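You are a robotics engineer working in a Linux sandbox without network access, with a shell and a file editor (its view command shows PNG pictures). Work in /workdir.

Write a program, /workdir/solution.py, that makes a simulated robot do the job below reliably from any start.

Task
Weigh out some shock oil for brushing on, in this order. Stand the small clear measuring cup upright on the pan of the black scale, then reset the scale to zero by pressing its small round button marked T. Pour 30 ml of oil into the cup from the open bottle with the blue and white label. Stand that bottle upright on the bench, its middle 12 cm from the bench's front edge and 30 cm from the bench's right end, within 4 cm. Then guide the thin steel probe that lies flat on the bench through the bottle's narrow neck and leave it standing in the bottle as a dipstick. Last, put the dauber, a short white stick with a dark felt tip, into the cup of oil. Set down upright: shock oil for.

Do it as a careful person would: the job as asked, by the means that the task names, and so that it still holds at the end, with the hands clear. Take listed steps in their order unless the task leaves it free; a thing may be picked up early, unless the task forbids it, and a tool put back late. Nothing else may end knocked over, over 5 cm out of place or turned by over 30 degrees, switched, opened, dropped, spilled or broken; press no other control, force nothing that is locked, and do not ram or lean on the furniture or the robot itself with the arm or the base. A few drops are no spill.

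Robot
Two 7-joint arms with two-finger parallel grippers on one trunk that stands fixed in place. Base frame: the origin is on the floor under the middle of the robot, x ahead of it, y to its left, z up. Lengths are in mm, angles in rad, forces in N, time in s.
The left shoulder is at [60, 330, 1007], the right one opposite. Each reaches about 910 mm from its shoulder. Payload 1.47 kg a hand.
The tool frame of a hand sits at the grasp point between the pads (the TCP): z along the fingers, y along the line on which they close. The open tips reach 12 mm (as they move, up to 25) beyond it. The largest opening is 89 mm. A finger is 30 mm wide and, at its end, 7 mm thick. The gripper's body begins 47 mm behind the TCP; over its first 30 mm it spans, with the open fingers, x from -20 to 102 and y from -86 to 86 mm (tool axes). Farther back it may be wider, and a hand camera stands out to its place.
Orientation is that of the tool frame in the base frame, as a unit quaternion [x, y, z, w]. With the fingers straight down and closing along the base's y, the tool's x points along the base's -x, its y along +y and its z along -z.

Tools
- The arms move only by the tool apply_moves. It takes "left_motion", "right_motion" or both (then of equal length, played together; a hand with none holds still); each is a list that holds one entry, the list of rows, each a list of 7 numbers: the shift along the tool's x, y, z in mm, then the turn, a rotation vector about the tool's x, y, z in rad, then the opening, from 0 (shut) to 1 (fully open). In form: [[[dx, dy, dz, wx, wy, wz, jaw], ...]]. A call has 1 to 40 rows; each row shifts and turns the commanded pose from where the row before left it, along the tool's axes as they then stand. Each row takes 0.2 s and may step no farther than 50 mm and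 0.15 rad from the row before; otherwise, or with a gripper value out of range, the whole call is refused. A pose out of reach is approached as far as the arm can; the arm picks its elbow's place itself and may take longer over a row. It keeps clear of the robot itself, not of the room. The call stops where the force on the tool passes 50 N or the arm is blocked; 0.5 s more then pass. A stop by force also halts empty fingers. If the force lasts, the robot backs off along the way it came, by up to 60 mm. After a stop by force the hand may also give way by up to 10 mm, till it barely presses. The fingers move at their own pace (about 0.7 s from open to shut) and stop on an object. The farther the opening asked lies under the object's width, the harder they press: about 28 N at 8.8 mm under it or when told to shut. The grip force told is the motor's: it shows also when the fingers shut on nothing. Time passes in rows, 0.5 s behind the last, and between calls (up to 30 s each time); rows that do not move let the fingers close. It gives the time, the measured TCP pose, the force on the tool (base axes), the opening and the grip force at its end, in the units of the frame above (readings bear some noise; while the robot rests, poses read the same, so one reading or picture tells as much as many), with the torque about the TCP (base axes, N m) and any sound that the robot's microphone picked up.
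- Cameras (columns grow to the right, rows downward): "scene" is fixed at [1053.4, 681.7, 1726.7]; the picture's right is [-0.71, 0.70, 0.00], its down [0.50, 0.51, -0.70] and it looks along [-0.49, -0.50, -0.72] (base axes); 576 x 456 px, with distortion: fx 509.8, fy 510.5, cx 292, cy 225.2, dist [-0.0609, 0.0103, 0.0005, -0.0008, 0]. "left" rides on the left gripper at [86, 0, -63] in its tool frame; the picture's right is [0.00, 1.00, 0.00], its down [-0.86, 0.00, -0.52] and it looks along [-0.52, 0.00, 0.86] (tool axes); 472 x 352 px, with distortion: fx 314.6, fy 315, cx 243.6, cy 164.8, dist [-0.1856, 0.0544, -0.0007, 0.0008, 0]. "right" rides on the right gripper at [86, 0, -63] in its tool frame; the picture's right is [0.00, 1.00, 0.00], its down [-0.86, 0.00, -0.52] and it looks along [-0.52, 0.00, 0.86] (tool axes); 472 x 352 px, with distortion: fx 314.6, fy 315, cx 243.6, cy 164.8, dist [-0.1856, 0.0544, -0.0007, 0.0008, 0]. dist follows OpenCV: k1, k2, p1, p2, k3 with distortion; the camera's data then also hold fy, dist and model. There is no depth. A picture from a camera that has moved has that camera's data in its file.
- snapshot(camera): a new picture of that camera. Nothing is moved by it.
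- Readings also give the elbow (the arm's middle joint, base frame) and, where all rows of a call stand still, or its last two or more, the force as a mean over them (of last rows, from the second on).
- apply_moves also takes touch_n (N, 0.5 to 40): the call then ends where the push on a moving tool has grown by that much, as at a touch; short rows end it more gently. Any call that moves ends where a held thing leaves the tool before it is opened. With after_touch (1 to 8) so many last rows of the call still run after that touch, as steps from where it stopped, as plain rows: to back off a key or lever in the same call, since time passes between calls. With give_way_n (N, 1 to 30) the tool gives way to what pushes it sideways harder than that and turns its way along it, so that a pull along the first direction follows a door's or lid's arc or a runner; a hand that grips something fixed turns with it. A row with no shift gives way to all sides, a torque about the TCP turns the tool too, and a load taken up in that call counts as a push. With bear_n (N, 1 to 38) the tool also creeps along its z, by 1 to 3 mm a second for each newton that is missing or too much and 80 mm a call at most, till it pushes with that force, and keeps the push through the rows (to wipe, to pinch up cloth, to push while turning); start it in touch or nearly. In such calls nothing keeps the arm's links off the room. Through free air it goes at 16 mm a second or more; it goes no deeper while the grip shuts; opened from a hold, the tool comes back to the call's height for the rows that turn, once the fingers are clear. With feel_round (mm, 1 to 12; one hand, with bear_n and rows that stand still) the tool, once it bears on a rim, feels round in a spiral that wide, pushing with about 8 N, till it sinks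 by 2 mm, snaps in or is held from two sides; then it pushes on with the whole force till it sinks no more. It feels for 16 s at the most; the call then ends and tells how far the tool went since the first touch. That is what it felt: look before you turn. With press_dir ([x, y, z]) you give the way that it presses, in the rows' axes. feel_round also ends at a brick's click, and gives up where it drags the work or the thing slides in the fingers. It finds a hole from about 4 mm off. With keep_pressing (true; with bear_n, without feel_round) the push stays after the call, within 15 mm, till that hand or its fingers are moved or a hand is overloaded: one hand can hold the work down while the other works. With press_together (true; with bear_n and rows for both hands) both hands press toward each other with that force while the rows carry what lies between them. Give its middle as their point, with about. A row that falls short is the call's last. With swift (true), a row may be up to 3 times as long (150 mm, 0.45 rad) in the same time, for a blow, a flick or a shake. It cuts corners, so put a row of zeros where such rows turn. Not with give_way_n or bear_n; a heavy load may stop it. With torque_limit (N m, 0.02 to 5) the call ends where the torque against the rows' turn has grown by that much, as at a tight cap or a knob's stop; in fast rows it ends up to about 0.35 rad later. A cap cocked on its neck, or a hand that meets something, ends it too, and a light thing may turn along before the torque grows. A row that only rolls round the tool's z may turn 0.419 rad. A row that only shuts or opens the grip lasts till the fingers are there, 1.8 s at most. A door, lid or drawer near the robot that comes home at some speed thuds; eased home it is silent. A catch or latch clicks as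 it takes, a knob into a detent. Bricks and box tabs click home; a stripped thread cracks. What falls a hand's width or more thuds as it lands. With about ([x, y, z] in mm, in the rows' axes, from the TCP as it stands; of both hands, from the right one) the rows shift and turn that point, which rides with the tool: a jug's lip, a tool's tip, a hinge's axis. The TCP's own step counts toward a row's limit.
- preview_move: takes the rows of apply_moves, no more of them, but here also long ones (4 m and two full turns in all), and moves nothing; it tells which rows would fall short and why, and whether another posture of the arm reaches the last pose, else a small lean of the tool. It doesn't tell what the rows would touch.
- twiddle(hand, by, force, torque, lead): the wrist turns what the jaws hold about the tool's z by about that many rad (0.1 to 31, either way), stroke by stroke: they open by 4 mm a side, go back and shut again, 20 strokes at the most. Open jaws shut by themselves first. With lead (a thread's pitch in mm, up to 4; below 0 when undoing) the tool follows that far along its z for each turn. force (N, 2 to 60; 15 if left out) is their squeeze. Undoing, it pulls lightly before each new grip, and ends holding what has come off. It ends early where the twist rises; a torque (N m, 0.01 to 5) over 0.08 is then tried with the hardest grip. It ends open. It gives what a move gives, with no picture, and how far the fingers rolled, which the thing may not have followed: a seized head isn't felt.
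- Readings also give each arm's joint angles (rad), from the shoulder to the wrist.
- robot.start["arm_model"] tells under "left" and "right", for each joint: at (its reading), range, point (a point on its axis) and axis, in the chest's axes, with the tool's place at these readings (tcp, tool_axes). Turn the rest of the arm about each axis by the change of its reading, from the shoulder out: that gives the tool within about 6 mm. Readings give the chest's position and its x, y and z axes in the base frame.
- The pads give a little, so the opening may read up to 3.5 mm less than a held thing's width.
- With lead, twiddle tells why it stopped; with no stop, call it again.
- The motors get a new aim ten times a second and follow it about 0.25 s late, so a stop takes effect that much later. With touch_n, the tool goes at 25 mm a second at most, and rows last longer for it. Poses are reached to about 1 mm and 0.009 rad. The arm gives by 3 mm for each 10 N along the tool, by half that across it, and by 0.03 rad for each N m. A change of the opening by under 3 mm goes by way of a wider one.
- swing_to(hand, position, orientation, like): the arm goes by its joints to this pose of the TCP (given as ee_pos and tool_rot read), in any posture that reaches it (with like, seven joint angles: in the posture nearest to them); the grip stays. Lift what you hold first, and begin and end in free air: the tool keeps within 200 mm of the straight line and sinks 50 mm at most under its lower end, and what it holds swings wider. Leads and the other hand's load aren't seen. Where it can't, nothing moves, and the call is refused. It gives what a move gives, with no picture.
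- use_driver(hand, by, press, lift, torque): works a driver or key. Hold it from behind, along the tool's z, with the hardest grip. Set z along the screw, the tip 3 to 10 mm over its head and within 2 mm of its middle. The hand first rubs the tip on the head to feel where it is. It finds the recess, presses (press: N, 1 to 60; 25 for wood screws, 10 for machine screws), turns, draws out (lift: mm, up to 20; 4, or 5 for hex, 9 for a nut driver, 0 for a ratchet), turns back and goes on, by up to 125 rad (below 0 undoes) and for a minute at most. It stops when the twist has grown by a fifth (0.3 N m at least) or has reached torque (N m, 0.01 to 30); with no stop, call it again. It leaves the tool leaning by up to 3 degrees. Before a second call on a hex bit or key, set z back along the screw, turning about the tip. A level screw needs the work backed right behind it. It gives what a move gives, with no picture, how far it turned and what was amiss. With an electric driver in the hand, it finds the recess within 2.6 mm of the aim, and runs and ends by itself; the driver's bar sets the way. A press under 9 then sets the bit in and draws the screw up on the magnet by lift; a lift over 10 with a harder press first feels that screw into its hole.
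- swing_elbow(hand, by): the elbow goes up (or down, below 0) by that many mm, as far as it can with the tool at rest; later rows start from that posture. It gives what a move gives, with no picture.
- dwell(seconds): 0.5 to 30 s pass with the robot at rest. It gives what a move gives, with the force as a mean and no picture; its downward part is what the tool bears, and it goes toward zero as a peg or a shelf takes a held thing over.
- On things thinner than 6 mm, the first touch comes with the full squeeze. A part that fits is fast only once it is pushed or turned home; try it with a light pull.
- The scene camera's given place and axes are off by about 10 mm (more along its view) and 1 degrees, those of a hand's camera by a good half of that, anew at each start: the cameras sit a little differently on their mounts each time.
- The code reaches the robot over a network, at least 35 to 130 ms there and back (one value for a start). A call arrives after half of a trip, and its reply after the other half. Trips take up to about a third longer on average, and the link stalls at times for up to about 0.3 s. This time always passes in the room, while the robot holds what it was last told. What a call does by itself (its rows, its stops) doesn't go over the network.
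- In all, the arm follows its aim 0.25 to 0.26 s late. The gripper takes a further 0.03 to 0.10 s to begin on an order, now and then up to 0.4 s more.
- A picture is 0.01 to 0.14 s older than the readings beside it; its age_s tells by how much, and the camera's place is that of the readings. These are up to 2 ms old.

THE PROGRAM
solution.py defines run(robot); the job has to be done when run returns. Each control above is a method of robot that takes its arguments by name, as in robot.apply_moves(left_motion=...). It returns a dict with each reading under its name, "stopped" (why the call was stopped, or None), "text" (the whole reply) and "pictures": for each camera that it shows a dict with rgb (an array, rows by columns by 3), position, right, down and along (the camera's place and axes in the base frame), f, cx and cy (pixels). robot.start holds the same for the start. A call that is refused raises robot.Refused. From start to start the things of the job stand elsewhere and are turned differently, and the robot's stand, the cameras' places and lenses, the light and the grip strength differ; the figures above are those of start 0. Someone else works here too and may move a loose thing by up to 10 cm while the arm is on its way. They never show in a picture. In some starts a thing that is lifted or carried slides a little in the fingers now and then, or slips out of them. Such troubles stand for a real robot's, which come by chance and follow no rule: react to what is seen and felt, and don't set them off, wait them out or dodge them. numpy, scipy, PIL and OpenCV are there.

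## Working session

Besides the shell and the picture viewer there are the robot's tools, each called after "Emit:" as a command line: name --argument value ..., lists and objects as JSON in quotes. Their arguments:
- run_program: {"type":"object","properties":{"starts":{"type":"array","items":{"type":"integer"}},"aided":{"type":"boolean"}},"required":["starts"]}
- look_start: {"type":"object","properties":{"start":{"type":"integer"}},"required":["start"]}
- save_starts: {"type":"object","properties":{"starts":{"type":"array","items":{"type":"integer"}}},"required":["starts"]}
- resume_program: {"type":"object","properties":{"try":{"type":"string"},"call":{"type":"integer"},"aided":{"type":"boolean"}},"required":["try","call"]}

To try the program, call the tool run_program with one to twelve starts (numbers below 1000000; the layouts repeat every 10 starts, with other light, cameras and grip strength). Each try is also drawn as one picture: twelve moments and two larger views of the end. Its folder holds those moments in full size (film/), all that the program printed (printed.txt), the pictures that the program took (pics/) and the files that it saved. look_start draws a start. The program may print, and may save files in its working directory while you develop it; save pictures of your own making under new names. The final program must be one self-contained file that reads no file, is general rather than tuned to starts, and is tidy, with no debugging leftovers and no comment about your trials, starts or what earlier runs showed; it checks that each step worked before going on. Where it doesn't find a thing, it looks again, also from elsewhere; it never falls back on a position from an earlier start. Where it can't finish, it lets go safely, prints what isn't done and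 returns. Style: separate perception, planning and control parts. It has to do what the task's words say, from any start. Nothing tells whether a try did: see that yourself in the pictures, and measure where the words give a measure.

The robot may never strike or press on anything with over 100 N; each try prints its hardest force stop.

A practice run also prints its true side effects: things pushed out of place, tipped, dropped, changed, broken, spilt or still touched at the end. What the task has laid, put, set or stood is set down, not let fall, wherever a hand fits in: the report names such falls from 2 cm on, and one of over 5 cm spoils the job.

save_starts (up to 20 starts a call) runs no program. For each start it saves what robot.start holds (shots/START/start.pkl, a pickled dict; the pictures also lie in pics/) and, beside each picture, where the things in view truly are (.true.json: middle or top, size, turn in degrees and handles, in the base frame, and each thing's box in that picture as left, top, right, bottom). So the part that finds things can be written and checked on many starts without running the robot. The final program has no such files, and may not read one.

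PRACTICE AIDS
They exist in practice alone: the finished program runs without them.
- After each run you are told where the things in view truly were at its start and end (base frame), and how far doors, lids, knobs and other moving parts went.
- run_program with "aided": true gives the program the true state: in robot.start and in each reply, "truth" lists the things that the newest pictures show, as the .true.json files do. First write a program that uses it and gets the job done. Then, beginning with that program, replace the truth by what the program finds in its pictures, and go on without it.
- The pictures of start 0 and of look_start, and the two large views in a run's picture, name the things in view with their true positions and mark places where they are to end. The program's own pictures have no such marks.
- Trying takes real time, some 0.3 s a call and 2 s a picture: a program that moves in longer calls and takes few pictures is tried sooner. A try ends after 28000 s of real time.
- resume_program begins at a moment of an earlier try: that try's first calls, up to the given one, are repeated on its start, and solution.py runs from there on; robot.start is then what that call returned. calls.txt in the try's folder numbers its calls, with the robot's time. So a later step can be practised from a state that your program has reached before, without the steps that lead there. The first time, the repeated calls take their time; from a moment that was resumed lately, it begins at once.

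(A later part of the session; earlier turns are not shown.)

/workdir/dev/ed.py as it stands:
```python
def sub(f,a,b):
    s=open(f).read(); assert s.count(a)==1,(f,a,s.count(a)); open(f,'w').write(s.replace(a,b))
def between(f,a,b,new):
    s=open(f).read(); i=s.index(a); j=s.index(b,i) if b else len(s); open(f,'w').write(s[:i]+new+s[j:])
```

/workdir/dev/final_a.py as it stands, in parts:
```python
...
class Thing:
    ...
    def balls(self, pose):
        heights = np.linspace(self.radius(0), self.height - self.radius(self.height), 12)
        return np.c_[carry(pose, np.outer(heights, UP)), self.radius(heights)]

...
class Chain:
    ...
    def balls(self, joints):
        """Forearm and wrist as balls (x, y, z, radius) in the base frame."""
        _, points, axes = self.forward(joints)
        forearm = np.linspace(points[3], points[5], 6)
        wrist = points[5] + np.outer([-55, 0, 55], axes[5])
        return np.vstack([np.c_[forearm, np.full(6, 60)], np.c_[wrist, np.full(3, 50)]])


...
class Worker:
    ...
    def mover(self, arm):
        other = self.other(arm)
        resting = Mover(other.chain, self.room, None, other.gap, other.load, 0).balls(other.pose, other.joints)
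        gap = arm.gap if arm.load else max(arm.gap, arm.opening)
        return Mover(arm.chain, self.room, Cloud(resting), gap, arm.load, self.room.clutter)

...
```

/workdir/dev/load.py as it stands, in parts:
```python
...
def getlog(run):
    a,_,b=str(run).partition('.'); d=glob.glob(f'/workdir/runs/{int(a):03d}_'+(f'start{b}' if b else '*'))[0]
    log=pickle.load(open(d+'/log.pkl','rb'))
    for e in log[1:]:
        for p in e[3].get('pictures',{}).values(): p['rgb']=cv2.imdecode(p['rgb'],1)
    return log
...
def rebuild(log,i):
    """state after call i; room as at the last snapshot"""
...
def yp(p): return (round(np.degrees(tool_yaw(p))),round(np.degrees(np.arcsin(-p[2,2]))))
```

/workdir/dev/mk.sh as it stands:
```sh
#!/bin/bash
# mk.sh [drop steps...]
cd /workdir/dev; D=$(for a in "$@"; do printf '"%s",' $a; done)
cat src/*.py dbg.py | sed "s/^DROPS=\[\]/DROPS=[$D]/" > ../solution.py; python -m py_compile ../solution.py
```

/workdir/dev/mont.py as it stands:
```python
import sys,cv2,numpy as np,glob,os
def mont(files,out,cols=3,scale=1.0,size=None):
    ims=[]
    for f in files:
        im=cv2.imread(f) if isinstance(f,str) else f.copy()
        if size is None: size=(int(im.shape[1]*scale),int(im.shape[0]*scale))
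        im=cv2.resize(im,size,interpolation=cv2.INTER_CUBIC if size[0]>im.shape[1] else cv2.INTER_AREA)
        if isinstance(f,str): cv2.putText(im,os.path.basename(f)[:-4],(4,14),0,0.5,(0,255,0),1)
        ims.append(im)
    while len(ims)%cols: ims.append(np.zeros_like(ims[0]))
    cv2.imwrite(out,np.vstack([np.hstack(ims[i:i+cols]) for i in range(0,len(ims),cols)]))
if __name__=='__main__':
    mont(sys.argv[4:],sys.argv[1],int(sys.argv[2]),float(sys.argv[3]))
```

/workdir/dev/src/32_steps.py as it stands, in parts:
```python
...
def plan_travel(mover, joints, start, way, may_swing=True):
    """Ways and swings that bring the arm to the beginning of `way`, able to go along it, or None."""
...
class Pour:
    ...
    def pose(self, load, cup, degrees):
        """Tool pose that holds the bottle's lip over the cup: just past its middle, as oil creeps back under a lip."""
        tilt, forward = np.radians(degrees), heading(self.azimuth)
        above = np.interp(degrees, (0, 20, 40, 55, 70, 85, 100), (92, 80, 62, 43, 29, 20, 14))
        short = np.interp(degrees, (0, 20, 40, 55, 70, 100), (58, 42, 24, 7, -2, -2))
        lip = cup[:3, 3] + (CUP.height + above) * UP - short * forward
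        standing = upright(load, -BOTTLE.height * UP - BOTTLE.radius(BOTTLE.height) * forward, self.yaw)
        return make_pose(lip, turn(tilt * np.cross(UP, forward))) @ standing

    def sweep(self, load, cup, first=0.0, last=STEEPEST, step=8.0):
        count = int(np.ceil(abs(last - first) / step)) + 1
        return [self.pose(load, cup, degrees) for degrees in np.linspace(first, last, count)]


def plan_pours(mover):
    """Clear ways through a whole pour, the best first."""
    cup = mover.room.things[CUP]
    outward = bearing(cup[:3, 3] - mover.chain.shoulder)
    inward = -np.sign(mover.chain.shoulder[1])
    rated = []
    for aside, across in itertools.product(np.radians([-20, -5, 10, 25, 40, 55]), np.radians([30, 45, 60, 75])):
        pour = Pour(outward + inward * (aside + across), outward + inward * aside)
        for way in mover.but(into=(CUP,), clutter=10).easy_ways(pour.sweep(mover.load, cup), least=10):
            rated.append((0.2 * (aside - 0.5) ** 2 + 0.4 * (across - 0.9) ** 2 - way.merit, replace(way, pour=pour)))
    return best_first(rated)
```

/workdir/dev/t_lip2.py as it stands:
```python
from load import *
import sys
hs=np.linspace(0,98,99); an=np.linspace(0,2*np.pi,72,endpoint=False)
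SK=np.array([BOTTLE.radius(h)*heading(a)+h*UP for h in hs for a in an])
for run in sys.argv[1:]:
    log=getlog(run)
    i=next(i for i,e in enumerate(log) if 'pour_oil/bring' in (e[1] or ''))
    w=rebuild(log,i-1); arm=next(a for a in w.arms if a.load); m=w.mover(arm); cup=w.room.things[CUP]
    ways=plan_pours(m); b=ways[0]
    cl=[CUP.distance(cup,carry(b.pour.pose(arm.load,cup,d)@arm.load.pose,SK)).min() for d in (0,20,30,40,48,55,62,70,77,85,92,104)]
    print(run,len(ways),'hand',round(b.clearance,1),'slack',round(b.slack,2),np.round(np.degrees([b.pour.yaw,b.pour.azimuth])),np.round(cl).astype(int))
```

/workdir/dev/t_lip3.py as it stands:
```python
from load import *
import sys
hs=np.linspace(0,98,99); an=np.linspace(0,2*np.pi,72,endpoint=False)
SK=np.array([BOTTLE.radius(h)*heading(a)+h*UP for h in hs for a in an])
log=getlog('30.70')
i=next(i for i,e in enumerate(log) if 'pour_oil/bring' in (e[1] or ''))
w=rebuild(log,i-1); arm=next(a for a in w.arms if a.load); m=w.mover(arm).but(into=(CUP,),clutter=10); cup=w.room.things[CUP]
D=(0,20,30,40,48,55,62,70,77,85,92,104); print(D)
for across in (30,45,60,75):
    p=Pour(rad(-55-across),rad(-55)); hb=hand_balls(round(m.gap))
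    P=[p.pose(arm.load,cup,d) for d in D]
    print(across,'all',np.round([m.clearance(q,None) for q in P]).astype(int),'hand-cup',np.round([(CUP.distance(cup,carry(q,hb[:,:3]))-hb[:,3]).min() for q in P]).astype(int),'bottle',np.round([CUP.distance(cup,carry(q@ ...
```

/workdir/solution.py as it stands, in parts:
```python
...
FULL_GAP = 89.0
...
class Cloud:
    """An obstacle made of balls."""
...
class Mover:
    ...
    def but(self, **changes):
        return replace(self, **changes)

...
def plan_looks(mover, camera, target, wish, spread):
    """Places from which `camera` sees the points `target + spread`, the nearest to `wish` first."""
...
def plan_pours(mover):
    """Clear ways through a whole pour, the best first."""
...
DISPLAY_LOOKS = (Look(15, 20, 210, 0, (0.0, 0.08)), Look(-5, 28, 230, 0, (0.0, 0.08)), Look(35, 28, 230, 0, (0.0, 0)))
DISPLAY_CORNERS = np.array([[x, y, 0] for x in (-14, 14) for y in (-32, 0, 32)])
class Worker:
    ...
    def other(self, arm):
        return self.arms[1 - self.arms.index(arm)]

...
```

```bash
cd /workdir/dev; export OMP_NUM_THREADS=1 OPENBLAS_NUM_THREADS=1; python - <<'E'
from ed import *
sub('src/32_steps.py','''over the cup: just past its middle, as oil creeps back under a lip."""''','''over the cup's middle by the time the oil runs."""''')
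sub('src/32_steps.py','(92, 80, 62, 43, 29, 20, 14))','(92, 80, 63, 46, 32, 20, 13))')
sub('src/32_steps.py','(58, 42, 24, 7, -2, -2))','(58, 42, 26, 11, 0, 0))')
E
python t_lip3.py; python t_lip2.py 30.70 30.71 30.62 30.63 30.64 30.65 30.66 30.67 30.68 30.69; awk 'length>120 {print FILENAME": "FNR}' src/*.py
```

```text
(0, 20, 30, 40, 48, 55, 62, 70, 77, 85, 92, 104)
30 all [25 24 18 14 11 11 12 11 14 17 18 22] hand-cup [25 24 18 14 11 11 12 11 14 17 18 22] bottle [24 35 35 33 27 21 17 13 11 10 10 12]
45 all [22 21 18 13 10  8  9  8 12 14 16 19] hand-cup [22 21 18 13 10  8  9  8 12 14 16 19] bottle [24 35 35 33 27 21 17 13 11 10 10 12]
60 all [21 22 20 15  9  7  6  5  8 11 13 16] hand-cup [21 22 20 15  9  7  6  5  8 11 13 16] bottle [24 35 35 33 27 21 17 13 11 10 10 12]
75 all [23 22 20 18 12  7  5  2  5  7  9 12] hand-cup [23 22 20 18 12  7  5  2  5  7  9 12] bottle [24 35 35 33 27 21 17 13 11 10 10 12]
30.70 3 hand 11.3 slack 1.0 [-55. -85.] [24 35 35 33 27 21 17 13 11 10 10 12]
30.71 3 hand 12.2 slack 1.0 [-49. -79.] [24 35 35 33 27 21 17 13 11 10 10 12]
30.62 3 hand 11.3 slack 1.0 [-68. -98.] [24 35 35 33 27 21 17 13 11 10 10 12]
30.63 3 hand 11.4 slack 1.0 [-55. -85.] [24 35 35 33 27 21 17 13 11 10 10 12]
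30.64 3 hand 12.2 slack 1.0 [-49. -79.] [24 35 35 33 27 21 17 13 11 10 10 12]
30.65 3 hand 12.8 slack 1.0 [-49. -79.] [24 35 35 33 27 21 17 13 11 10 10 12]
30.66 2 hand 12.1 slack 1.0 [ -81. -111.] [24 35 35 33 27 21 17 13 11 10 10 12]
30.67 3 hand 12.0 slack 1.0 [-68. -98.] [24 35 35 33 27 21 17 13 11 10 10 12]
30.68 2 hand 12.1 slack 1.0 [-62. -92.] [24 35 35 33 27 21 17 13 11 10 10 12]
30.69 8 hand 12.8 slack 1.0 [-49. -79.] [24 35 35 33 27 21 17 13 11 10 10 12]
```

```bash
cd /workdir/dev; export OMP_NUM_THREADS=1 OPENBLAS_NUM_THREADS=1; python - <<'E'
from ed import *
sub('src/32_steps.py','(92, 80, 63, 46, 32, 20, 13))','(92, 80, 64, 48, 35, 20, 13))')
sub('src/32_steps.py','pour.sweep(mover.load, cup), least=10)','pour.sweep(mover.load, cup), least=9)')
E
python t_lip3.py; python t_lip2.py 30.70 30.71 30.62 30.63 30.64 30.65 30.66 30.67 30.68 30.69; ./mk.sh
```

```text
(0, 20, 30, 40, 48, 55, 62, 70, 77, 85, 92, 104)
30 all [25 24 19 15 11 11 12 12 15 17 18 22] hand-cup [25 24 19 15 11 11 12 12 15 17 18 22] bottle [24 35 35 33 28 23 19 16 13 10 10 12]
45 all [22 21 18 14 11  8  9  8 12 14 16 19] hand-cup [22 21 18 14 11  8  9  8 12 14 16 19] bottle [24 35 35 33 28 23 19 16 13 10 10 12]
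60 all [21 22 20 16 10  7  6  5  8 11 13 16] hand-cup [21 22 20 16 10  7  6  5  8 11 13 16] bottle [24 35 35 33 28 23 19 16 13 10 10 12]
75 all [23 22 21 18 13  8  6  3  5  7  9 12] hand-cup [23 22 21 18 13  8  6  3  5  7  9 12] bottle [24 35 35 33 28 23 19 16 13 10 10 12]
30.70 3 hand 11.0 slack 1.0 [-55. -85.] [24 35 35 33 28 23 19 16 13 10 10 12]
30.71 8 hand 12.1 slack 1.0 [-49. -79.] [24 35 35 33 28 23 19 16 13 10 10 12]
30.62 3 hand 11.2 slack 1.0 [-68. -98.] [24 35 35 33 28 23 19 16 13 10 10 12]
30.63 3 hand 11.1 slack 1.0 [-55. -85.] [24 35 35 33 28 23 19 16 13 10 10 12]
30.64 8 hand 12.1 slack 1.0 [-49. -79.] [24 35 35 33 28 23 19 16 13 10 10 12]
30.65 8 hand 12.7 slack 1.0 [-49. -79.] [24 35 35 33 28 23 19 16 13 10 10 12]
30.66 6 hand 11.8 slack 1.0 [ -81. -111.] [24 35 35 33 28 23 19 16 13 10 10 12]
30.67 8 hand 11.9 slack 1.0 [-68. -98.] [24 35 35 33 28 23 19 16 13 10 10 12]
30.68 6 hand 11.9 slack 1.0 [-62. -92.] [24 35 35 33 28 23 19 16 13 10 10 12]
30.69 8 hand 12.7 slack 1.0 [-49. -79.] [24 35 35 33 28 23 19 16 13 10 10 12]
```

```bash
cd /workdir/dev; export OMP_NUM_THREADS=1 OPENBLAS_NUM_THREADS=1; python - <<'E'
from ed import *
sub('src/32_steps.py','(92, 80, 64, 48, 35, 20, 13))','(92, 80, 63, 46, 32, 20, 13))')
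sub('src/32_steps.py','pour.sweep(mover.load, cup), least=9)','pour.sweep(mover.load, cup), least=7)')
E
python t_lip2.py 30.70 30.71 30.62 30.63 30.64 30.65 30.66 30.67 30.68 30.69; cat src/*.py > ../solution.py; python -m py_compile ../solution.py; diff final_a.py ../solution.py; cp ../solution.py final_b.py
```

```text
30.70 8 hand 11.3 slack 1.0 [-55. -85.] [24 35 35 33 27 21 17 13 11 10 10 12]
30.71 8 hand 12.2 slack 1.0 [-49. -79.] [24 35 35 33 27 21 17 13 11 10 10 12]
30.62 8 hand 11.3 slack 1.0 [-68. -98.] [24 35 35 33 27 21 17 13 11 10 10 12]
30.63 8 hand 11.4 slack 1.0 [-55. -85.] [24 35 35 33 27 21 17 13 11 10 10 12]
30.64 8 hand 12.2 slack 1.0 [-49. -79.] [24 35 35 33 27 21 17 13 11 10 10 12]
30.65 12 hand 12.8 slack 1.0 [-49. -79.] [24 35 35 33 27 21 17 13 11 10 10 12]
30.66 6 hand 12.1 slack 1.0 [ -81. -111.] [24 35 35 33 27 21 17 13 11 10 10 12]
30.67 8 hand 12.0 slack 1.0 [-68. -98.] [24 35 35 33 27 21 17 13 11 10 10 12]
30.68 6 hand 12.1 slack 1.0 [-62. -92.] [24 35 35 33 27 21 17 13 11 10 10 12]
30.69 12 hand 12.8 slack 1.0 [-49. -79.] [24 35 35 33 27 21 17 13 11 10 10 12]
1367c1367
<         """Tool pose that holds the bottle's lip over the cup."""
---
>         """Tool pose that holds the bottle's lip over the cup's middle by the time the oil runs."""
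1369,1370c1369,1370
<         above = np.interp(degrees, (0, 20, 40, 55, 70, 85, 100), (92, 80, 62, 40, 22, 15, 11))
<         short = np.interp(degrees, (0, 20, 40, 55, 70, 100), (58, 42, 26, 14, 9, 6))
---
>         above = np.interp(degrees, (0, 20, 40, 55, 70, 85, 100), (92, 80, 63, 46, 32, 20, 13))
>         short = np.interp(degrees, (0, 20, 40, 55, 70, 100), (58, 42, 26, 11, 0, 0))
1388c1388
<         for way in mover.but(into=(CUP,), clutter=10).easy_ways(pour.sweep(mover.load, cup), least=10):
---
>         for way in mover.but(into=(CUP,), clutter=10).easy_ways(pour.sweep(mover.load, cup), least=7):
```

Emit:
run_program --starts '[2010,3021,4032,5043,6054,7065,8076,9087,10098,11109]'

```text
start 2010: the program ran to its end; ended at 452 s after 287 calls; force stops 0; side effects: none; picture: runs/032_start2010/film.png
truly, at the start (base frame, mm): measuring cup middle [692.0, 233.0, 885.0], turned 98.0 degrees; kitchen scale pan top [638.0, 0.0, 878.0], turned -90.0 degrees; kitchen scale tare button middle [534.0, -55.0, 879.0], slid to -0.0 (shut 0.0, open 2.0); shock oil bottle middle [581.0, 236.0, 909.0], turned -122.0 degrees; bench front top [605.0, 100.0, 860.0], turned -90.0 degrees; steel probe middle [575.0, -320.0, 863.0], turned -90.0 degrees; shock oil top [581.0, 236.0, 864.0], turned -122.0 degrees; felt dauber middle [492.0, 402.0, 895.0], turned -155.0 degrees; kitchen scale middle [620.0, 0.0, 869.0], turned -90.0 degrees
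truly, at the end (base frame, mm): measuring cup middle [638.0, 0.0, 903.0], turned 93.0 degrees; kitchen scale pan top [638.0, 0.0, 878.0], turned -90.0 degrees; kitchen scale tare button middle [534.0, -55.0, 879.0], slid to -0.0 (shut 0.0, open 2.0); shock oil bottle middle [596.0, -197.0, 909.0], turned -171.0 degrees; bench front top [605.0, 100.0, 860.0], turned -90.0 degrees; steel probe middle [599.0, -197.0, 938.0], turned -174.0 degrees; shock oil top [596.0, -197.0, 864.0], turned -171.0 degrees; felt dauber middle [638.0, 0.0, 917.0], turned 166.0 degrees; pinion gear middle [747.0, 389.0, 865.0], turned -40.0 degrees; pinion gear middle [763.0, 428.0, 865.0], turned -90.0 degrees; oil bottle cap middle [770.0, 330.0, 867.0], turned -90.0 degrees; steering wheel of the transmitter middle [811.0, -218.0, 1016.0], turned to -0.0 degrees (shut 0.0, open 35.0); sponge middle [770.0, -253.0, 876.0]; pinion gear middle [786.0, 378.0, 865.0], turned 10.0 degrees
truly, parts that move: kitchen scale tare button slides from 0 (shut) to 2 (open) mm: -0 at the start, -0 to 1.4 on the way, -0 at the end; steering wheel of the transmitter turns from 0 (shut) to 35 (open) degrees: -0 at the start, -0 to -0 on the way, -0 at the end; transmitter switch slides from 0 (shut) to 8 (open) mm: 0 at the start, 0 to 0 on the way, 0 at the end; battery hatch turns from 0 (shut) to 150 (open) degrees: -0 at the start, -0 to -0 on the way, -0 at the end; throttle trigger slides from 0 (shut) to 12 (open) mm: -0 at the start, -0 to -0 on the way, -0 at the end
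Done, with 29 g of oil in the cup.

start 3021: the program ran to its end; ended at 476 s after 216 calls; force stops 0; side effects: none; picture: runs/032_start3021/film.png
truly, at the start (base frame, mm): measuring cup middle [724.0, 264.0, 885.0], turned 153.0 degrees; kitchen scale pan top [688.0, 50.0, 878.0], turned -90.0 degrees; kitchen scale tare button middle [584.0, -5.0, 879.0], slid to -0.0 (shut 0.0, open 2.0); shock oil bottle middle [646.0, 298.0, 909.0], turned 146.0 degrees; bench front top [655.0, 150.0, 860.0], turned -90.0 degrees; steel probe middle [625.0, -270.0, 863.0], turned -90.0 degrees; shock oil top [646.0, 298.0, 864.0], turned 146.0 degrees; felt dauber middle [603.0, 405.0, 895.0], turned 143.0 degrees; kitchen scale middle [670.0, 50.0, 869.0], turned -90.0 degrees
truly, at the end (base frame, mm): measuring cup middle [688.0, 49.0, 903.0], turned 119.0 degrees; kitchen scale pan top [688.0, 50.0, 878.0], turned -90.0 degrees; shock oil bottle middle [651.0, 296.0, 909.0], turned 146.0 degrees; bench front top [655.0, 150.0, 860.0], turned -90.0 degrees; steel probe middle [625.0, -270.0, 863.0], turned -90.0 degrees; shock oil top [651.0, 296.0, 864.0], turned 146.0 degrees; felt dauber middle [603.0, 405.0, 895.0], turned 143.0 degrees
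truly, parts that move: kitchen scale tare button slides from 0 (shut) to 2 (open) mm: -0 at the start, -0 to 1.5 on the way, -0 at the end; steering wheel of the transmitter turns from 0 (shut) to 35 (open) degrees: -0 at the start, -0 to -0 on the way, -0 at the end; transmitter switch slides from 0 (shut) to 8 (open) mm: 0 at the start, 0 to 0 on the way, 0 at the end; battery hatch turns from 0 (shut) to 150 (open) degrees: -0 at the start, -0 to -0 on the way, -0 at the end
Mishap: the right arm has no clear way to a look.
Mishap: the right arm has no clear way to a look.
Mishap: the right arm has no clear way to a look.
Not done: pour oil, stand bottle, stand probe in bottle, put dauber in cup.

start 4032: the program ran to its end; ended at 534 s after 316 calls; force stops 0; side effects: none; picture: runs/032_start4032/film.png
truly, at the start (base frame, mm): measuring cup middle [662.0, 175.0, 885.0], turned 145.0 degrees; kitchen scale pan top [688.0, 0.0, 878.0], turned -90.0 degrees; kitchen scale tare button middle [584.0, -55.0, 879.0], slid to -0.0 (shut 0.0, open 2.0); shock oil bottle middle [783.0, 186.0, 909.0], turned 147.0 degrees; bench front top [655.0, 100.0, 860.0], turned -90.0 degrees; steel probe middle [625.0, -320.0, 863.0], turned -90.0 degrees; shock oil top [783.0, 186.0, 864.0], turned 147.0 degrees; felt dauber middle [724.0, 343.0, 895.0], turned -67.0 degrees; kitchen scale middle [670.0, 0.0, 869.0], turned -90.0 degrees
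truly, at the end (base frame, mm): measuring cup middle [687.0, 1.0, 903.0], turned 129.0 degrees; kitchen scale pan top [688.0, 0.0, 878.0], turned -90.0 degrees; kitchen scale tare button middle [584.0, -55.0, 879.0], slid to -0.0 (shut 0.0, open 2.0); shock oil bottle middle [646.0, -198.0, 909.0], turned 123.0 degrees; bench front top [655.0, 100.0, 860.0], turned -90.0 degrees; steel probe middle [648.0, -200.0, 938.0], turned -180.0 degrees; shock oil top [646.0, -198.0, 864.0], turned 123.0 degrees; felt dauber middle [686.0, 2.0, 917.0], turned -96.0 degrees
truly, parts that move: kitchen scale tare button slides from 0 (shut) to 2 (open) mm: -0 at the start, -0 to 1.4 on the way, -0 at the end; steering wheel of the transmitter turns from 0 (shut) to 35 (open) degrees: -0 at the start, -0 to -0 on the way, -0 at the end; transmitter switch slides from 0 (shut) to 8 (open) mm: 0 at the start, 0 to 0 on the way, 0 at the end; battery hatch turns from 0 (shut) to 150 (open) degrees: -0 at the start, -0 to -0 on the way, -0 at the end; throttle trigger slides from 0 (shut) to 12 (open) mm: -0 at the start, -0 to -0 on the way, -0 at the end
Mishap: the bottle has slid in the fingers.
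Done, with 29 g of oil in the cup.

start 5043: the program ran to its end; ended at 551 s after 315 calls; force stops 0; side effects: none; picture: runs/032_start5043/film.png
truly, at the start (base frame, mm): measuring cup middle [730.0, 225.0, 885.0], turned -107.0 degrees; kitchen scale pan top [638.0, 0.0, 878.0], turned -90.0 degrees; kitchen scale tare button middle [534.0, -55.0, 879.0], slid to -0.0 (shut 0.0, open 2.0); shock oil bottle middle [632.0, 245.0, 909.0], turned 54.0 degrees; bench front top [605.0, 100.0, 860.0], turned -90.0 degrees; steel probe middle [575.0, -320.0, 863.0], turned -90.0 degrees; shock oil top [632.0, 245.0, 864.0], turned 54.0 degrees; felt dauber middle [536.0, 281.0, 895.0], turned -118.0 degrees; kitchen scale middle [620.0, 0.0, 869.0], turned -90.0 degrees
truly, at the end (base frame, mm): measuring cup middle [637.0, 0.0, 903.0], turned -130.0 degrees; kitchen scale pan top [638.0, 0.0, 878.0], turned -90.0 degrees; kitchen scale tare button middle [534.0, -55.0, 879.0], slid to -0.0 (shut 0.0, open 2.0); shock oil bottle middle [595.0, -200.0, 909.0], turned 108.0 degrees; bench front top [605.0, 100.0, 860.0], turned -90.0 degrees; steel probe middle [597.0, -198.0, 938.0], turned 178.0 degrees; shock oil top [595.0, -200.0, 864.0], turned 108.0 degrees; felt dauber middle [635.0, -1.0, 917.0], turned -142.0 degrees; pinion gear middle [747.0, 389.0, 865.0], turned -40.0 degrees; oil bottle cap middle [770.0, 330.0, 867.0], turned -90.0 degrees; steering wheel of the transmitter middle [811.0, -218.0, 1016.0], turned to -0.0 degrees (shut 0.0, open 35.0); sponge middle [770.0, -253.0, 876.0]; pinion gear middle [786.0, 378.0, 865.0], turned 10.0 degrees
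truly, parts that move: kitchen scale tare button slides from 0 (shut) to 2 (open) mm: -0 at the start, -0 to 1.5 on the way, -0 at the end; steering wheel of the transmitter turns from 0 (shut) to 35 (open) degrees: -0 at the start, -0 to -0 on the way, -0 at the end; transmitter switch slides from 0 (shut) to 8 (open) mm: 0 at the start, 0 to 0 on the way, 0 at the end; battery hatch turns from 0 (shut) to 150 (open) degrees: -0 at the start, -0 to -0 on the way, -0 at the end; throttle trigger slides from 0 (shut) to 12 (open) mm: -0 at the start, -0 to -0 on the way, -0 at the end
Mishap: the cup is not where it was.
Done, with 30 g of oil in the cup.

start 6054: the program ran to its end; ended at 522 s after 232 calls; force stops 0; side effects: none; picture: runs/032_start6054/film.png
truly, at the start (base frame, mm): measuring cup middle [603.0, 223.0, 885.0], turned 36.0 degrees; kitchen scale pan top [688.0, 50.0, 878.0], turned -90.0 degrees; kitchen scale tare button middle [584.0, -5.0, 879.0], slid to -0.0 (shut 0.0, open 2.0); shock oil bottle middle [677.0, 269.0, 909.0], turned 146.0 degrees; bench front top [655.0, 150.0, 860.0], turned -90.0 degrees; steel probe middle [625.0, -270.0, 863.0], turned -90.0 degrees; shock oil top [677.0, 269.0, 864.0], turned 146.0 degrees; felt dauber middle [568.0, 552.0, 895.0], turned -104.0 degrees; kitchen scale middle [670.0, 50.0, 869.0], turned -90.0 degrees
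truly, at the end (base frame, mm): measuring cup middle [688.0, 48.0, 903.0], turned 85.0 degrees; kitchen scale pan top [688.0, 50.0, 878.0], turned -90.0 degrees; kitchen scale tare button middle [584.0, -5.0, 879.0], slid to -0.0 (shut 0.0, open 2.0); shock oil bottle middle [680.0, 268.0, 909.0], turned 154.0 degrees; bench front top [655.0, 150.0, 860.0], turned -90.0 degrees; steel probe middle [625.0, -270.0, 863.0], turned -90.0 degrees; shock oil top [680.0, 268.0, 864.0], turned 154.0 degrees; felt dauber middle [568.0, 552.0, 895.0], turned -104.0 degrees
truly, parts that move: kitchen scale tare button slides from 0 (shut) to 2 (open) mm: -0 at the start, -0 to 1.4 on the way, -0 at the end; steering wheel of the transmitter turns from 0 (shut) to 35 (open) degrees: -0 at the start, -0 to -0 on the way, -0 at the end; transmitter switch slides from 0 (shut) to 8 (open) mm: 0 at the start, 0 to 0 on the way, 0 at the end; battery hatch turns from 0 (shut) to 150 (open) degrees: -0 at the start, -0 to -0 on the way, -0 at the end
Mishap: the cup is not where it was.
Mishap: the right arm has no clear way to a look.
Mishap: the right arm has no clear way to a look.
Mishap: the right arm has no clear way to a look.
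Not done: pour oil, stand bottle, stand probe in bottle, put dauber in cup.

start 7065: the program ran to its end; ended at 474 s after 288 calls; force stops 0; side effects: none; picture: runs/032_start7065/film.png
truly, at the start (base frame, mm): measuring cup middle [683.0, 247.0, 885.0], turned -110.0 degrees; kitchen scale pan top [688.0, 50.0, 878.0], turned -90.0 degrees; kitchen scale tare button middle [584.0, -5.0, 879.0], slid to -0.0 (shut 0.0, open 2.0); shock oil bottle middle [783.0, 237.0, 909.0], turned 174.0 degrees; bench front top [655.0, 150.0, 860.0], turned -90.0 degrees; steel probe middle [625.0, -270.0, 863.0], turned -90.0 degrees; shock oil top [783.0, 237.0, 864.0], turned 174.0 degrees; felt dauber middle [690.0, 442.0, 895.0], turned 14.0 degrees
truly, at the end (base frame, mm): measuring cup middle [687.0, 50.0, 903.0], turned -126.0 degrees; kitchen scale pan top [688.0, 50.0, 878.0], turned -90.0 degrees; kitchen scale tare button middle [584.0, -5.0, 879.0], slid to -0.0 (shut 0.0, open 2.0); shock oil bottle middle [643.0, -147.0, 909.0], turned 142.0 degrees; bench front top [655.0, 150.0, 860.0], turned -90.0 degrees; steel probe middle [641.0, -145.0, 938.0], turned -169.0 degrees; shock oil top [643.0, -147.0, 864.0], turned 142.0 degrees; felt dauber middle [686.0, 50.0, 917.0], turned -20.0 degrees
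truly, parts that move: kitchen scale tare button slides from 0 (shut) to 2 (open) mm: -0 at the start, -0 to 1.4 on the way, -0 at the end; steering wheel of the transmitter turns from 0 (shut) to 35 (open) degrees: -0 at the start, -0 to -0 on the way, -0 at the end; transmitter switch slides from 0 (shut) to 8 (open) mm: 0 at the start, 0 to 0 on the way, 0 at the end; battery hatch turns from 0 (shut) to 150 (open) degrees: -0 at the start, -0 to -0 on the way, -0 at the end; throttle trigger slides from 0 (shut) to 12 (open) mm: -0 at the start, -0 to -0 on the way, -0 at the end
Done, with 29 g of oil in the cup.

start 8076: the program ran to its end; ended at 586 s after 328 calls; force stops 0; side effects: none; picture: runs/032_start8076/film.png
truly, at the start (base frame, mm): measuring cup middle [690.0, 164.0, 885.0], turned 130.0 degrees; kitchen scale pan top [738.0, 0.0, 878.0], turned -90.0 degrees; kitchen scale tare button middle [634.0, -55.0, 879.0], slid to -0.0 (shut 0.0, open 2.0); shock oil bottle middle [810.0, 238.0, 909.0], turned -121.0 degrees; bench front top [705.0, 100.0, 860.0], turned -90.0 degrees; steel probe middle [675.0, -320.0, 863.0], turned -90.0 degrees; shock oil top [810.0, 238.0, 864.0], turned -121.0 degrees; felt dauber middle [693.0, 438.0, 895.0], turned -104.0 degrees
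truly, at the end (base frame, mm): measuring cup middle [739.0, 0.0, 903.0], turned 119.0 degrees; kitchen scale pan top [738.0, 0.0, 878.0], turned -90.0 degrees; kitchen scale tare button middle [634.0, -55.0, 879.0], slid to -0.0 (shut 0.0, open 2.0); shock oil bottle middle [698.0, -199.0, 909.0], turned -150.0 degrees; bench front top [705.0, 100.0, 860.0], turned -90.0 degrees; steel probe middle [698.0, -196.0, 938.0], turned -168.0 degrees; shock oil top [698.0, -199.0, 864.0], turned -150.0 degrees; felt dauber middle [795.0, 114.0, 869.0], turned -130.0 degrees
truly, parts that move: kitchen scale tare button slides from 0 (shut) to 2 (open) mm: -0 at the start, -0 to 1.4 on the way, -0 at the end; steering wheel of the transmitter turns from 0 (shut) to 35 (open) degrees: -0 at the start, -0 to -0 on the way, -0 at the end; transmitter switch slides from 0 (shut) to 8 (open) mm: 0 at the start, 0 to 0 on the way, 0 at the end; battery hatch turns from 0 (shut) to 150 (open) degrees: -0 at the start, -0 to -0 on the way, -0 at the end; throttle trigger slides from 0 (shut) to 12 (open) mm: -0 at the start, -0 to -0 on the way, -0 at the end
Mishap: the left arm stopped: stopped in row 17 (left hand): the held thing left the tool; the commanded pose is now the measured one.
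Mishap: the left arm has no clear way to the dauber.
Mishap: the left arm has no clear way to the dauber.
Mishap: the left arm has no clear way to the dauber.
Not done: put dauber in cup.

start 9087: the program ran to its end; ended at 456 s after 290 calls; force stops 0; side effects: none; picture: runs/032_start9087/film.png
truly, at the start (base frame, mm): measuring cup middle [766.0, 222.0, 885.0], turned -15.0 degrees; kitchen scale pan top [688.0, 0.0, 878.0], turned -90.0 degrees; kitchen scale tare button middle [584.0, -55.0, 879.0], slid to -0.0 (shut 0.0, open 2.0); shock oil bottle middle [696.0, 201.0, 909.0], turned -87.0 degrees; bench front top [655.0, 100.0, 860.0], turned -90.0 degrees; steel probe middle [625.0, -320.0, 863.0], turned -90.0 degrees; shock oil top [696.0, 201.0, 864.0], turned -87.0 degrees; felt dauber middle [622.0, 128.0, 895.0], turned -117.0 degrees
truly, at the end (base frame, mm): measuring cup middle [685.0, -1.0, 903.0], turned -33.0 degrees; kitchen scale pan top [688.0, 0.0, 878.0], turned -90.0 degrees; kitchen scale tare button middle [584.0, -55.0, 879.0], slid to -0.0 (shut 0.0, open 2.0); shock oil bottle middle [644.0, -200.0, 909.0], turned -87.0 degrees; bench front top [655.0, 100.0, 860.0], turned -90.0 degrees; steel probe middle [641.0, -200.0, 938.0], turned -163.0 degrees; shock oil top [644.0, -200.0, 864.0], turned -87.0 degrees; felt dauber middle [683.0, -1.0, 917.0], turned -126.0 degrees
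truly, parts that move: kitchen scale tare button slides from 0 (shut) to 2 (open) mm: -0 at the start, -0 to 1.4 on the way, -0 at the end; transmitter switch slides from 0 (shut) to 8 (open) mm: 0 at the start, 0 to 0 on the way, 0 at the end; steering wheel of the transmitter turns from 0 (shut) to 35 (open) degrees: -0 at the start, -0 to -0 on the way, -0 at the end; battery hatch turns from 0 (shut) to 150 (open) degrees: -0 at the start, -0 to -0 on the way, -0 at the end; throttle trigger slides from 0 (shut) to 12 (open) mm: -0 at the start, -0 to -0 on the way, -0 at the end
Done, with 29 g of oil in the cup.

start 10098: the program ran to its end; ended at 463 s after 280 calls; force stops 0; side effects: none; picture: runs/032_start10098/film.png
truly, at the start (base frame, mm): measuring cup middle [703.0, 186.0, 885.0], turned -167.0 degrees; kitchen scale pan top [738.0, 50.0, 878.0], turned -90.0 degrees; kitchen scale tare button middle [634.0, -5.0, 879.0], slid to -0.0 (shut 0.0, open 2.0); shock oil bottle middle [821.0, 292.0, 909.0], turned -39.0 degrees; bench front top [705.0, 150.0, 860.0], turned -90.0 degrees; steel probe middle [675.0, -270.0, 863.0], turned -90.0 degrees; shock oil top [821.0, 292.0, 864.0], turned -39.0 degrees; felt dauber middle [614.0, 239.0, 895.0], turned -173.0 degrees
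truly, at the end (base frame, mm): measuring cup middle [736.0, 51.0, 903.0], turned -132.0 degrees; kitchen scale pan top [738.0, 50.0, 878.0], turned -90.0 degrees; kitchen scale tare button middle [634.0, -5.0, 879.0], slid to -0.0 (shut 0.0, open 2.0); shock oil bottle middle [694.0, -148.0, 909.0], turned -58.0 degrees; bench front top [705.0, 150.0, 860.0], turned -90.0 degrees; steel probe middle [692.0, -145.0, 938.0], turned 180.0 degrees; shock oil top [694.0, -148.0, 864.0], turned -58.0 degrees; felt dauber middle [735.0, 50.0, 917.0], turned 174.0 degrees
truly, parts that move: kitchen scale tare button slides from 0 (shut) to 2 (open) mm: -0 at the start, -0 to 1.4 on the way, -0 at the end; steering wheel of the transmitter turns from 0 (shut) to 35 (open) degrees: -0 at the start, -0 to -0 on the way, -0 at the end; transmitter switch slides from 0 (shut) to 8 (open) mm: 0 at the start, 0 to 0 on the way, 0 at the end; battery hatch turns from 0 (shut) to 150 (open) degrees: -0 at the start, -0 to -0 on the way, -0 at the end; throttle trigger slides from 0 (shut) to 12 (open) mm: -0 at the start, -0 to -0 on the way, -0 at the end
Done, with 29 g of oil in the cup.

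start 11109: the program ran to its end; ended at 456 s after 188 calls; force stops 0; side effects: none; picture: runs/032_start11109/film.png
truly, at the start (base frame, mm): measuring cup middle [747.0, 197.0, 885.0], turned -125.0 degrees; kitchen scale pan top [688.0, 50.0, 878.0], turned -90.0 degrees; kitchen scale tare button middle [584.0, -5.0, 879.0], slid to -0.0 (shut 0.0, open 2.0); shock oil bottle middle [676.0, 268.0, 909.0], turned 74.0 degrees; bench front top [655.0, 150.0, 860.0], turned -90.0 degrees; steel probe middle [625.0, -270.0, 863.0], turned -90.0 degrees; shock oil top [676.0, 268.0, 864.0], turned 74.0 degrees; felt dauber middle [561.0, 164.0, 895.0], turned 117.0 degrees
truly, at the end (base frame, mm): measuring cup middle [688.0, 50.0, 903.0], turned -137.0 degrees; kitchen scale pan top [688.0, 50.0, 878.0], turned -90.0 degrees; kitchen scale tare button middle [584.0, -5.0, 879.0], slid to -0.0 (shut 0.0, open 2.0); shock oil bottle middle [681.0, 270.0, 909.0], turned 73.0 degrees; bench front top [655.0, 150.0, 860.0], turned -90.0 degrees; steel probe middle [625.0, -270.0, 863.0], turned -90.0 degrees; shock oil top [681.0, 270.0, 864.0], turned 73.0 degrees; felt dauber middle [561.0, 164.0, 895.0], turned 117.0 degrees
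truly, parts that move: kitchen scale tare button slides from 0 (shut) to 2 (open) mm: -0 at the start, -0 to 1.4 on the way, -0 at the end; steering wheel of the transmitter turns from 0 (shut) to 35 (open) degrees: -0 at the start, -0 to -0 on the way, -0 at the end; transmitter switch slides from 0 (shut) to 8 (open) mm: 0 at the start, 0 to 0 on the way, 0 at the end; battery hatch turns from 0 (shut) to 150 (open) degrees: -0 at the start, -0 to -0 on the way, -0 at the end
Mishap: the right arm has no clear way to a look.
Mishap: the right arm has no clear way to a look.
Mishap: the right arm has no clear way to a look.
Not done: pour oil, stand bottle, stand probe in bottle, put dauber in cup.
```

```bash
cd /workdir/dev; cmp ../solution.py final_b.py && echo "solution is final_b"; export OMP_NUM_THREADS=1 OPENBLAS_NUM_THREADS=1; cat > t_watch.py <<'E'
from load import *
import sys
for run in sys.argv[1:]:
    log=getlog(run)
    i=next(i for i,e in enumerate(log) if 'pour_oil/bring' in (e[1] or ''))
    w=rebuild(log,i-1); arm=next(a for a in w.arms if a.load); m=w.mover(arm); watcher=w.other(arm); watcher.opening=FULL_GAP
    print(run, 'scale',np.round(w.room.scale[:3,3]))
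    for b in plan_pours(m)[:8]:
        swept=Cloud(m.swept(b.first_joints,b.corners)); wm=w.mover(watcher).but(other=swept)
        out=[]
        for wish in DISPLAY_LOOKS:
            t=time.time(); L=list(plan_looks(wm,watcher.camera,w.room.scale[:3,3],wish,DISPLAY_CORNERS))
            out.append(len(L))
        print('  ',np.round(np.degrees([b.pour.yaw,b.pour.azimuth])),'clear',round(b.clearance,1),'slack',round(b.slack,2),'looks',out)
E
python t_watch.py 30.71 30.64 30.69 30.70 30.68 30.65
```

```text
solution is final_b
30.71 scale [584.  50. 878.]
   [-49. -79.] clear 12.2 slack 1.0 looks [6, 0, 4]
   [-64. -94.] clear 12.2 slack 1.0 looks [8, 1, 5]
   [ -79. -109.] clear 12.2 slack 1.0 looks [14, 3, 18]
   [-49. -94.] clear 9.4 slack 1.0 looks [5, 0, 6]
   [ -64. -109.] clear 9.4 slack 1.0 looks [10, 5, 20]
   [-34. -79.] clear 9.4 slack 1.0 looks [0, 0, 0]
   [ -79. -124.] clear 9.4 slack 1.0 looks [21, 13, 29]
   [-19. -64.] clear 9.4 slack 1.0 looks [0, 0, 0]
30.64 scale [583.  51. 878.]
   [-49. -79.] clear 12.2 slack 1.0 looks [7, 0, 4]
   [-64. -94.] clear 12.2 slack 1.0 looks [8, 1, 6]
   [ -79. -109.] clear 12.2 slack 1.0 looks [15, 3, 19]
   [-49. -94.] clear 9.4 slack 1.0 looks [6, 0, 6]
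   [ -64. -109.] clear 9.4 slack 1.0 looks [12, 5, 20]
   [-34. -79.] clear 9.4 slack 1.0 looks [1, 0, 0]
   [ -79. -124.] clear 9.4 slack 1.0 looks [19, 14, 28]
   [-19. -64.] clear 9.4 slack 1.0 looks [0, 0, 0]
30.69 scale [584.  50. 878.]
   [-49. -79.] clear 12.8 slack 1.0 looks [7, 0, 4]
   [-64. -94.] clear 12.8 slack 1.0 looks [8, 1, 6]
   [ -79. -109.] clear 12.8 slack 1.0 looks [15, 3, 18]
   [-49. -94.] clear 10.0 slack 1.0 looks [6, 0, 6]
   [ -64. -109.] clear 10.0 slack 1.0 looks [12, 5, 20]
   [-34. -79.] clear 10.0 slack 1.0 looks [2, 0, 0]
   [ -79. -124.] clear 10.0 slack 1.0 looks [18, 13, 27]
   [-19. -64.] clear 10.0 slack 1.0 looks [0, 0, 0]
30.70 scale [533.   1. 878.]
   [-55. -85.] clear 11.3 slack 1.0 looks [9, 0, 7]
   [ -70. -100.] clear 11.3 slack 1.0 looks [10, 2, 11]
   [ -85. -115.] clear 11.3 slack 1.0 looks [19, 7, 24]
   [ -55. -100.] clear 8.3 slack 1.0 looks [7, 1, 11]
   [ -70. -115.] clear 8.3 slack 1.0 looks [16, 10, 24]
   [-40. -85.] clear 8.3 slack 1.0 looks [3, 0, 0]
   [ -85. -130.] clear 8.3 slack 1.0 looks [23, 20, 37]
   [-25. -70.] clear 8.3 slack 1.0 looks [0, 0, 0]
30.68 scale [633.  51. 878.]
   [-62. -92.] clear 12.1 slack 1.0 looks [3, 0, 3]
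   [ -77. -107.] clear 12.1 slack 1.0 looks [9, 2, 12]
   [-47. -92.] clear 9.1 slack 1.0 looks [4, 0, 5]
   [ -62. -107.] clear 9.1 slack 1.0 looks [9, 3, 15]
   [-32. -77.] clear 9.1 slack 1.0 looks [0, 0, 0]
   [ -77. -122.] clear 9.1 slack 1.0 looks [16, 12, 27]
30.65 scale [583.  49. 878.]
   [-49. -79.] clear 12.8 slack 1.0 looks [5, 0, 2]
   [-64. -94.] clear 12.8 slack 1.0 looks [7, 1, 4]
   [ -79. -109.] clear 12.8 slack 1.0 looks [14, 3, 18]
   [-49. -94.] clear 9.8 slack 1.0 looks [5, 0, 6]
   [ -64. -109.] clear 9.8 slack 1.0 looks [10, 5, 17]
   [-34. -79.] clear 9.8 slack 1.0 looks [0, 0, 0]
   [ -79. -124.] clear 9.8 slack 1.0 looks [18, 13, 27]
   [-19. -64.] clear 9.8 slack 1.0 looks [0, 0, 0]
```

View /workdir/runs/032_start8076/film.png

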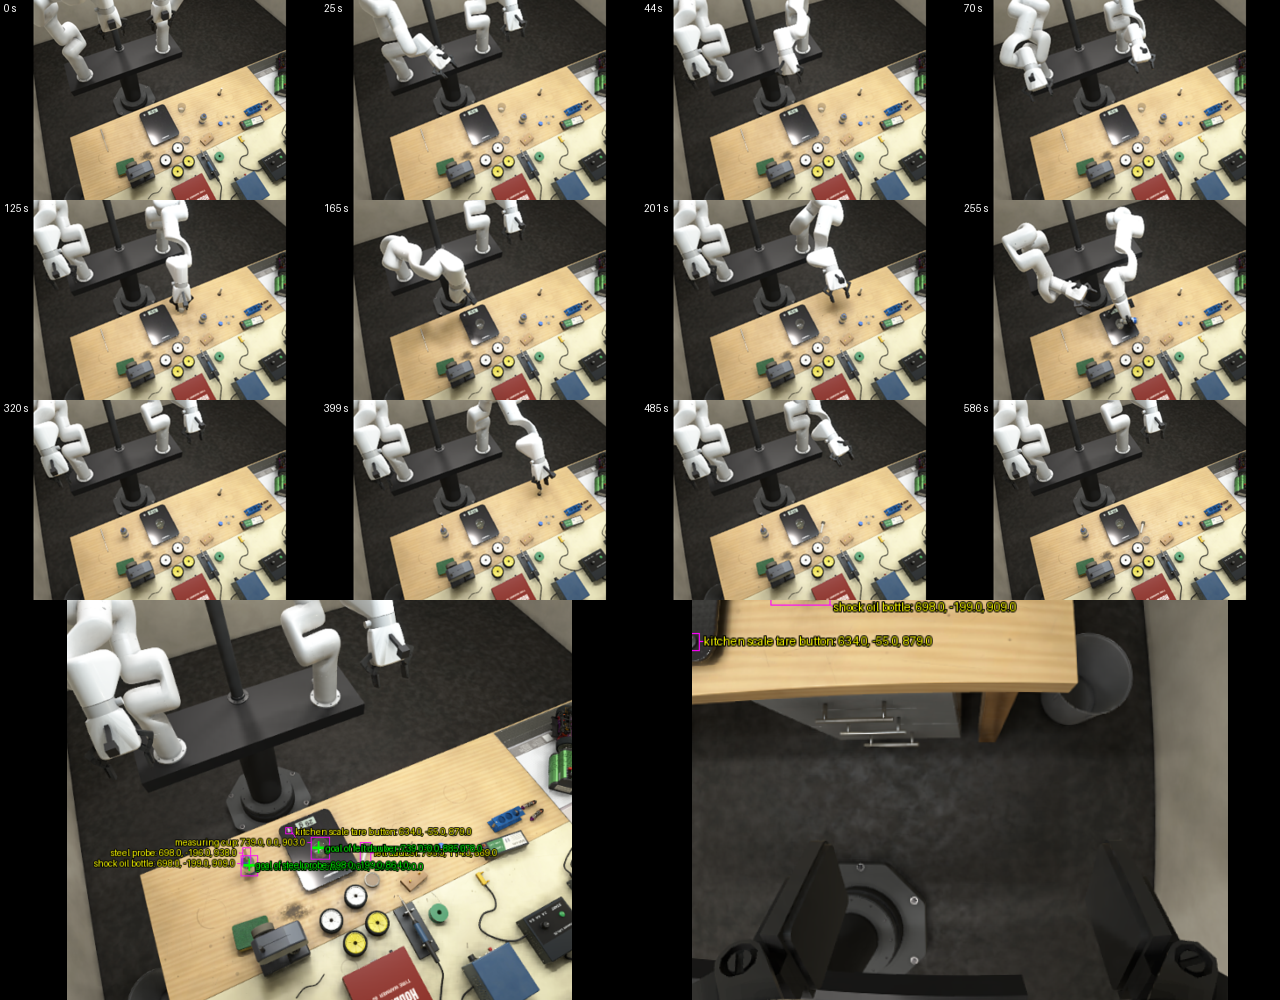

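```bash
cd /workdir/dev; export OMP_NUM_THREADS=1 OPENBLAS_NUM_THREADS=1; cat > t_watch2.py <<'E'
from load import *
import sys
for run in sys.argv[1:]:
    log=getlog(run)
    i=next(i for i,e in enumerate(log) if 'pour_oil/bring' in (e[1] or ''))
    w=rebuild(log,i-1); arm=next(a for a in w.arms if a.load); m=w.mover(arm); watcher=w.other(arm); watcher.opening=FULL_GAP
    for b in plan_pours(m)[:3]:
        swept=Cloud(m.swept(b.first_joints,b.corners)); wm=w.mover(watcher).but(other=swept)
        rest=w.mover(watcher).but(other=Cloud(m.balls(b.corners[0],b.first_joints)))
        out=[]
        for wish in DISPLAY_LOOKS:
            L=list(itertools.islice(plan_looks(wm,watcher.camera,w.room.scale[:3,3],wish,DISPLAY_CORNERS),12))
            out.append(''.join('1' if plan_travel(rest,watcher.joints,watcher.aim,l) else '0' for l in L))
            if L and wish is DISPLAY_LOOKS[0]: p=L[0].corners[0]; first=(np.round(p[:3,3]),yp(p))
        print(run,np.round(np.degrees([b.pour.yaw,b.pour.azimuth])),out,first)
E
python t_watch2.py 30.71 30.69; awk '{printf "%s:%s ",$1,substr($4,1,2)}' ../runs/032_start3021/calls.txt | cut -c560-1100; echo; ls ../runs/032_start3021/pics | grep png | tr '\n' ' '
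```

```text
30.71 [-49. -79.] ['111111', '', '1111'] (array([ 469.,  -94., 1018.]), (51, 10))
30.71 [-64. -94.] ['11111111', '1', '11111'] (array([524., -87., 982.]), (66, 10))
30.71 [ -79. -109.] ['111111111111', '111', '111111111111'] (array([506., -48., 957.]), (51, 10))
30.69 [-49. -79.] ['1111111', '', '1111'] (array([ 468.,  -93., 1017.]), (51, 10))
30.69 [-64. -94.] ['11111111', '1', '111111'] (array([523., -86., 981.]), (66, 10))
30.69 [ -79. -109.] ['111111111111', '111', '111111111111'] (array([520., -28., 931.]), (51, 10))
n 96:ap 97:sw 98:ap 99:ap 100:sw 101:ap 102:sn 103:ap 104:sn 105:ap 106:sn 107:ap 108:ap 109:sn 110:ap 111:ap 112:ap 113:ap 114:ap 115:ap 116:ap 117:sw 118:ap 119:ap 120:sw 121:ap 122:sn 123:ap 124:sw 125:ap 126:sn 127:ap 128:sw 129:ap 130:sn 131:ap 132:sw 133:ap 134:sn 135:ap 136:sw 137:ap 138:ap 139:sw 140:ap 141:ap 142:sw 143:ap 144:sn 145:ap 146:sw 147:ap 148:ap 149:sw 150:ap 151:sn 152:ap 153:sn 154:ap 155:sn 156:ap 157:ap 158:sn 159:ap 160:ap 161:ap 162:ap 163:ap 164:ap 165:ap 166:sw 167:ap 168:ap 169:sw 170:ap 171:sn 172:ap 173:

000_left.png 000_right.png 000_scene.png 008_right.png 011_right.png 013_right.png 018_right.png 020_right.png 025_right.png 036_left.png 038_left.png 043_left.png 048_left.png 053_left.png 055_left.png 060_left.png 062_left.png 067_right.png 072_right.png 083_left.png 085_left.png 087_left.png 091_left.png 093_left.png 104_right.png 117_right.png 125_left.png 127_left.png 129_left.png 133_left.png 148_left.png 152_left.png 157_right.png 161_right.png 172_left.png 181_left.png 183_left.png 185_left.png 188_left.png 203_left.png 207_left.png 211_right.png 216_right.png 226_left.png 235_left.png 237_left.png 239_left.png 242_left.png 
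```

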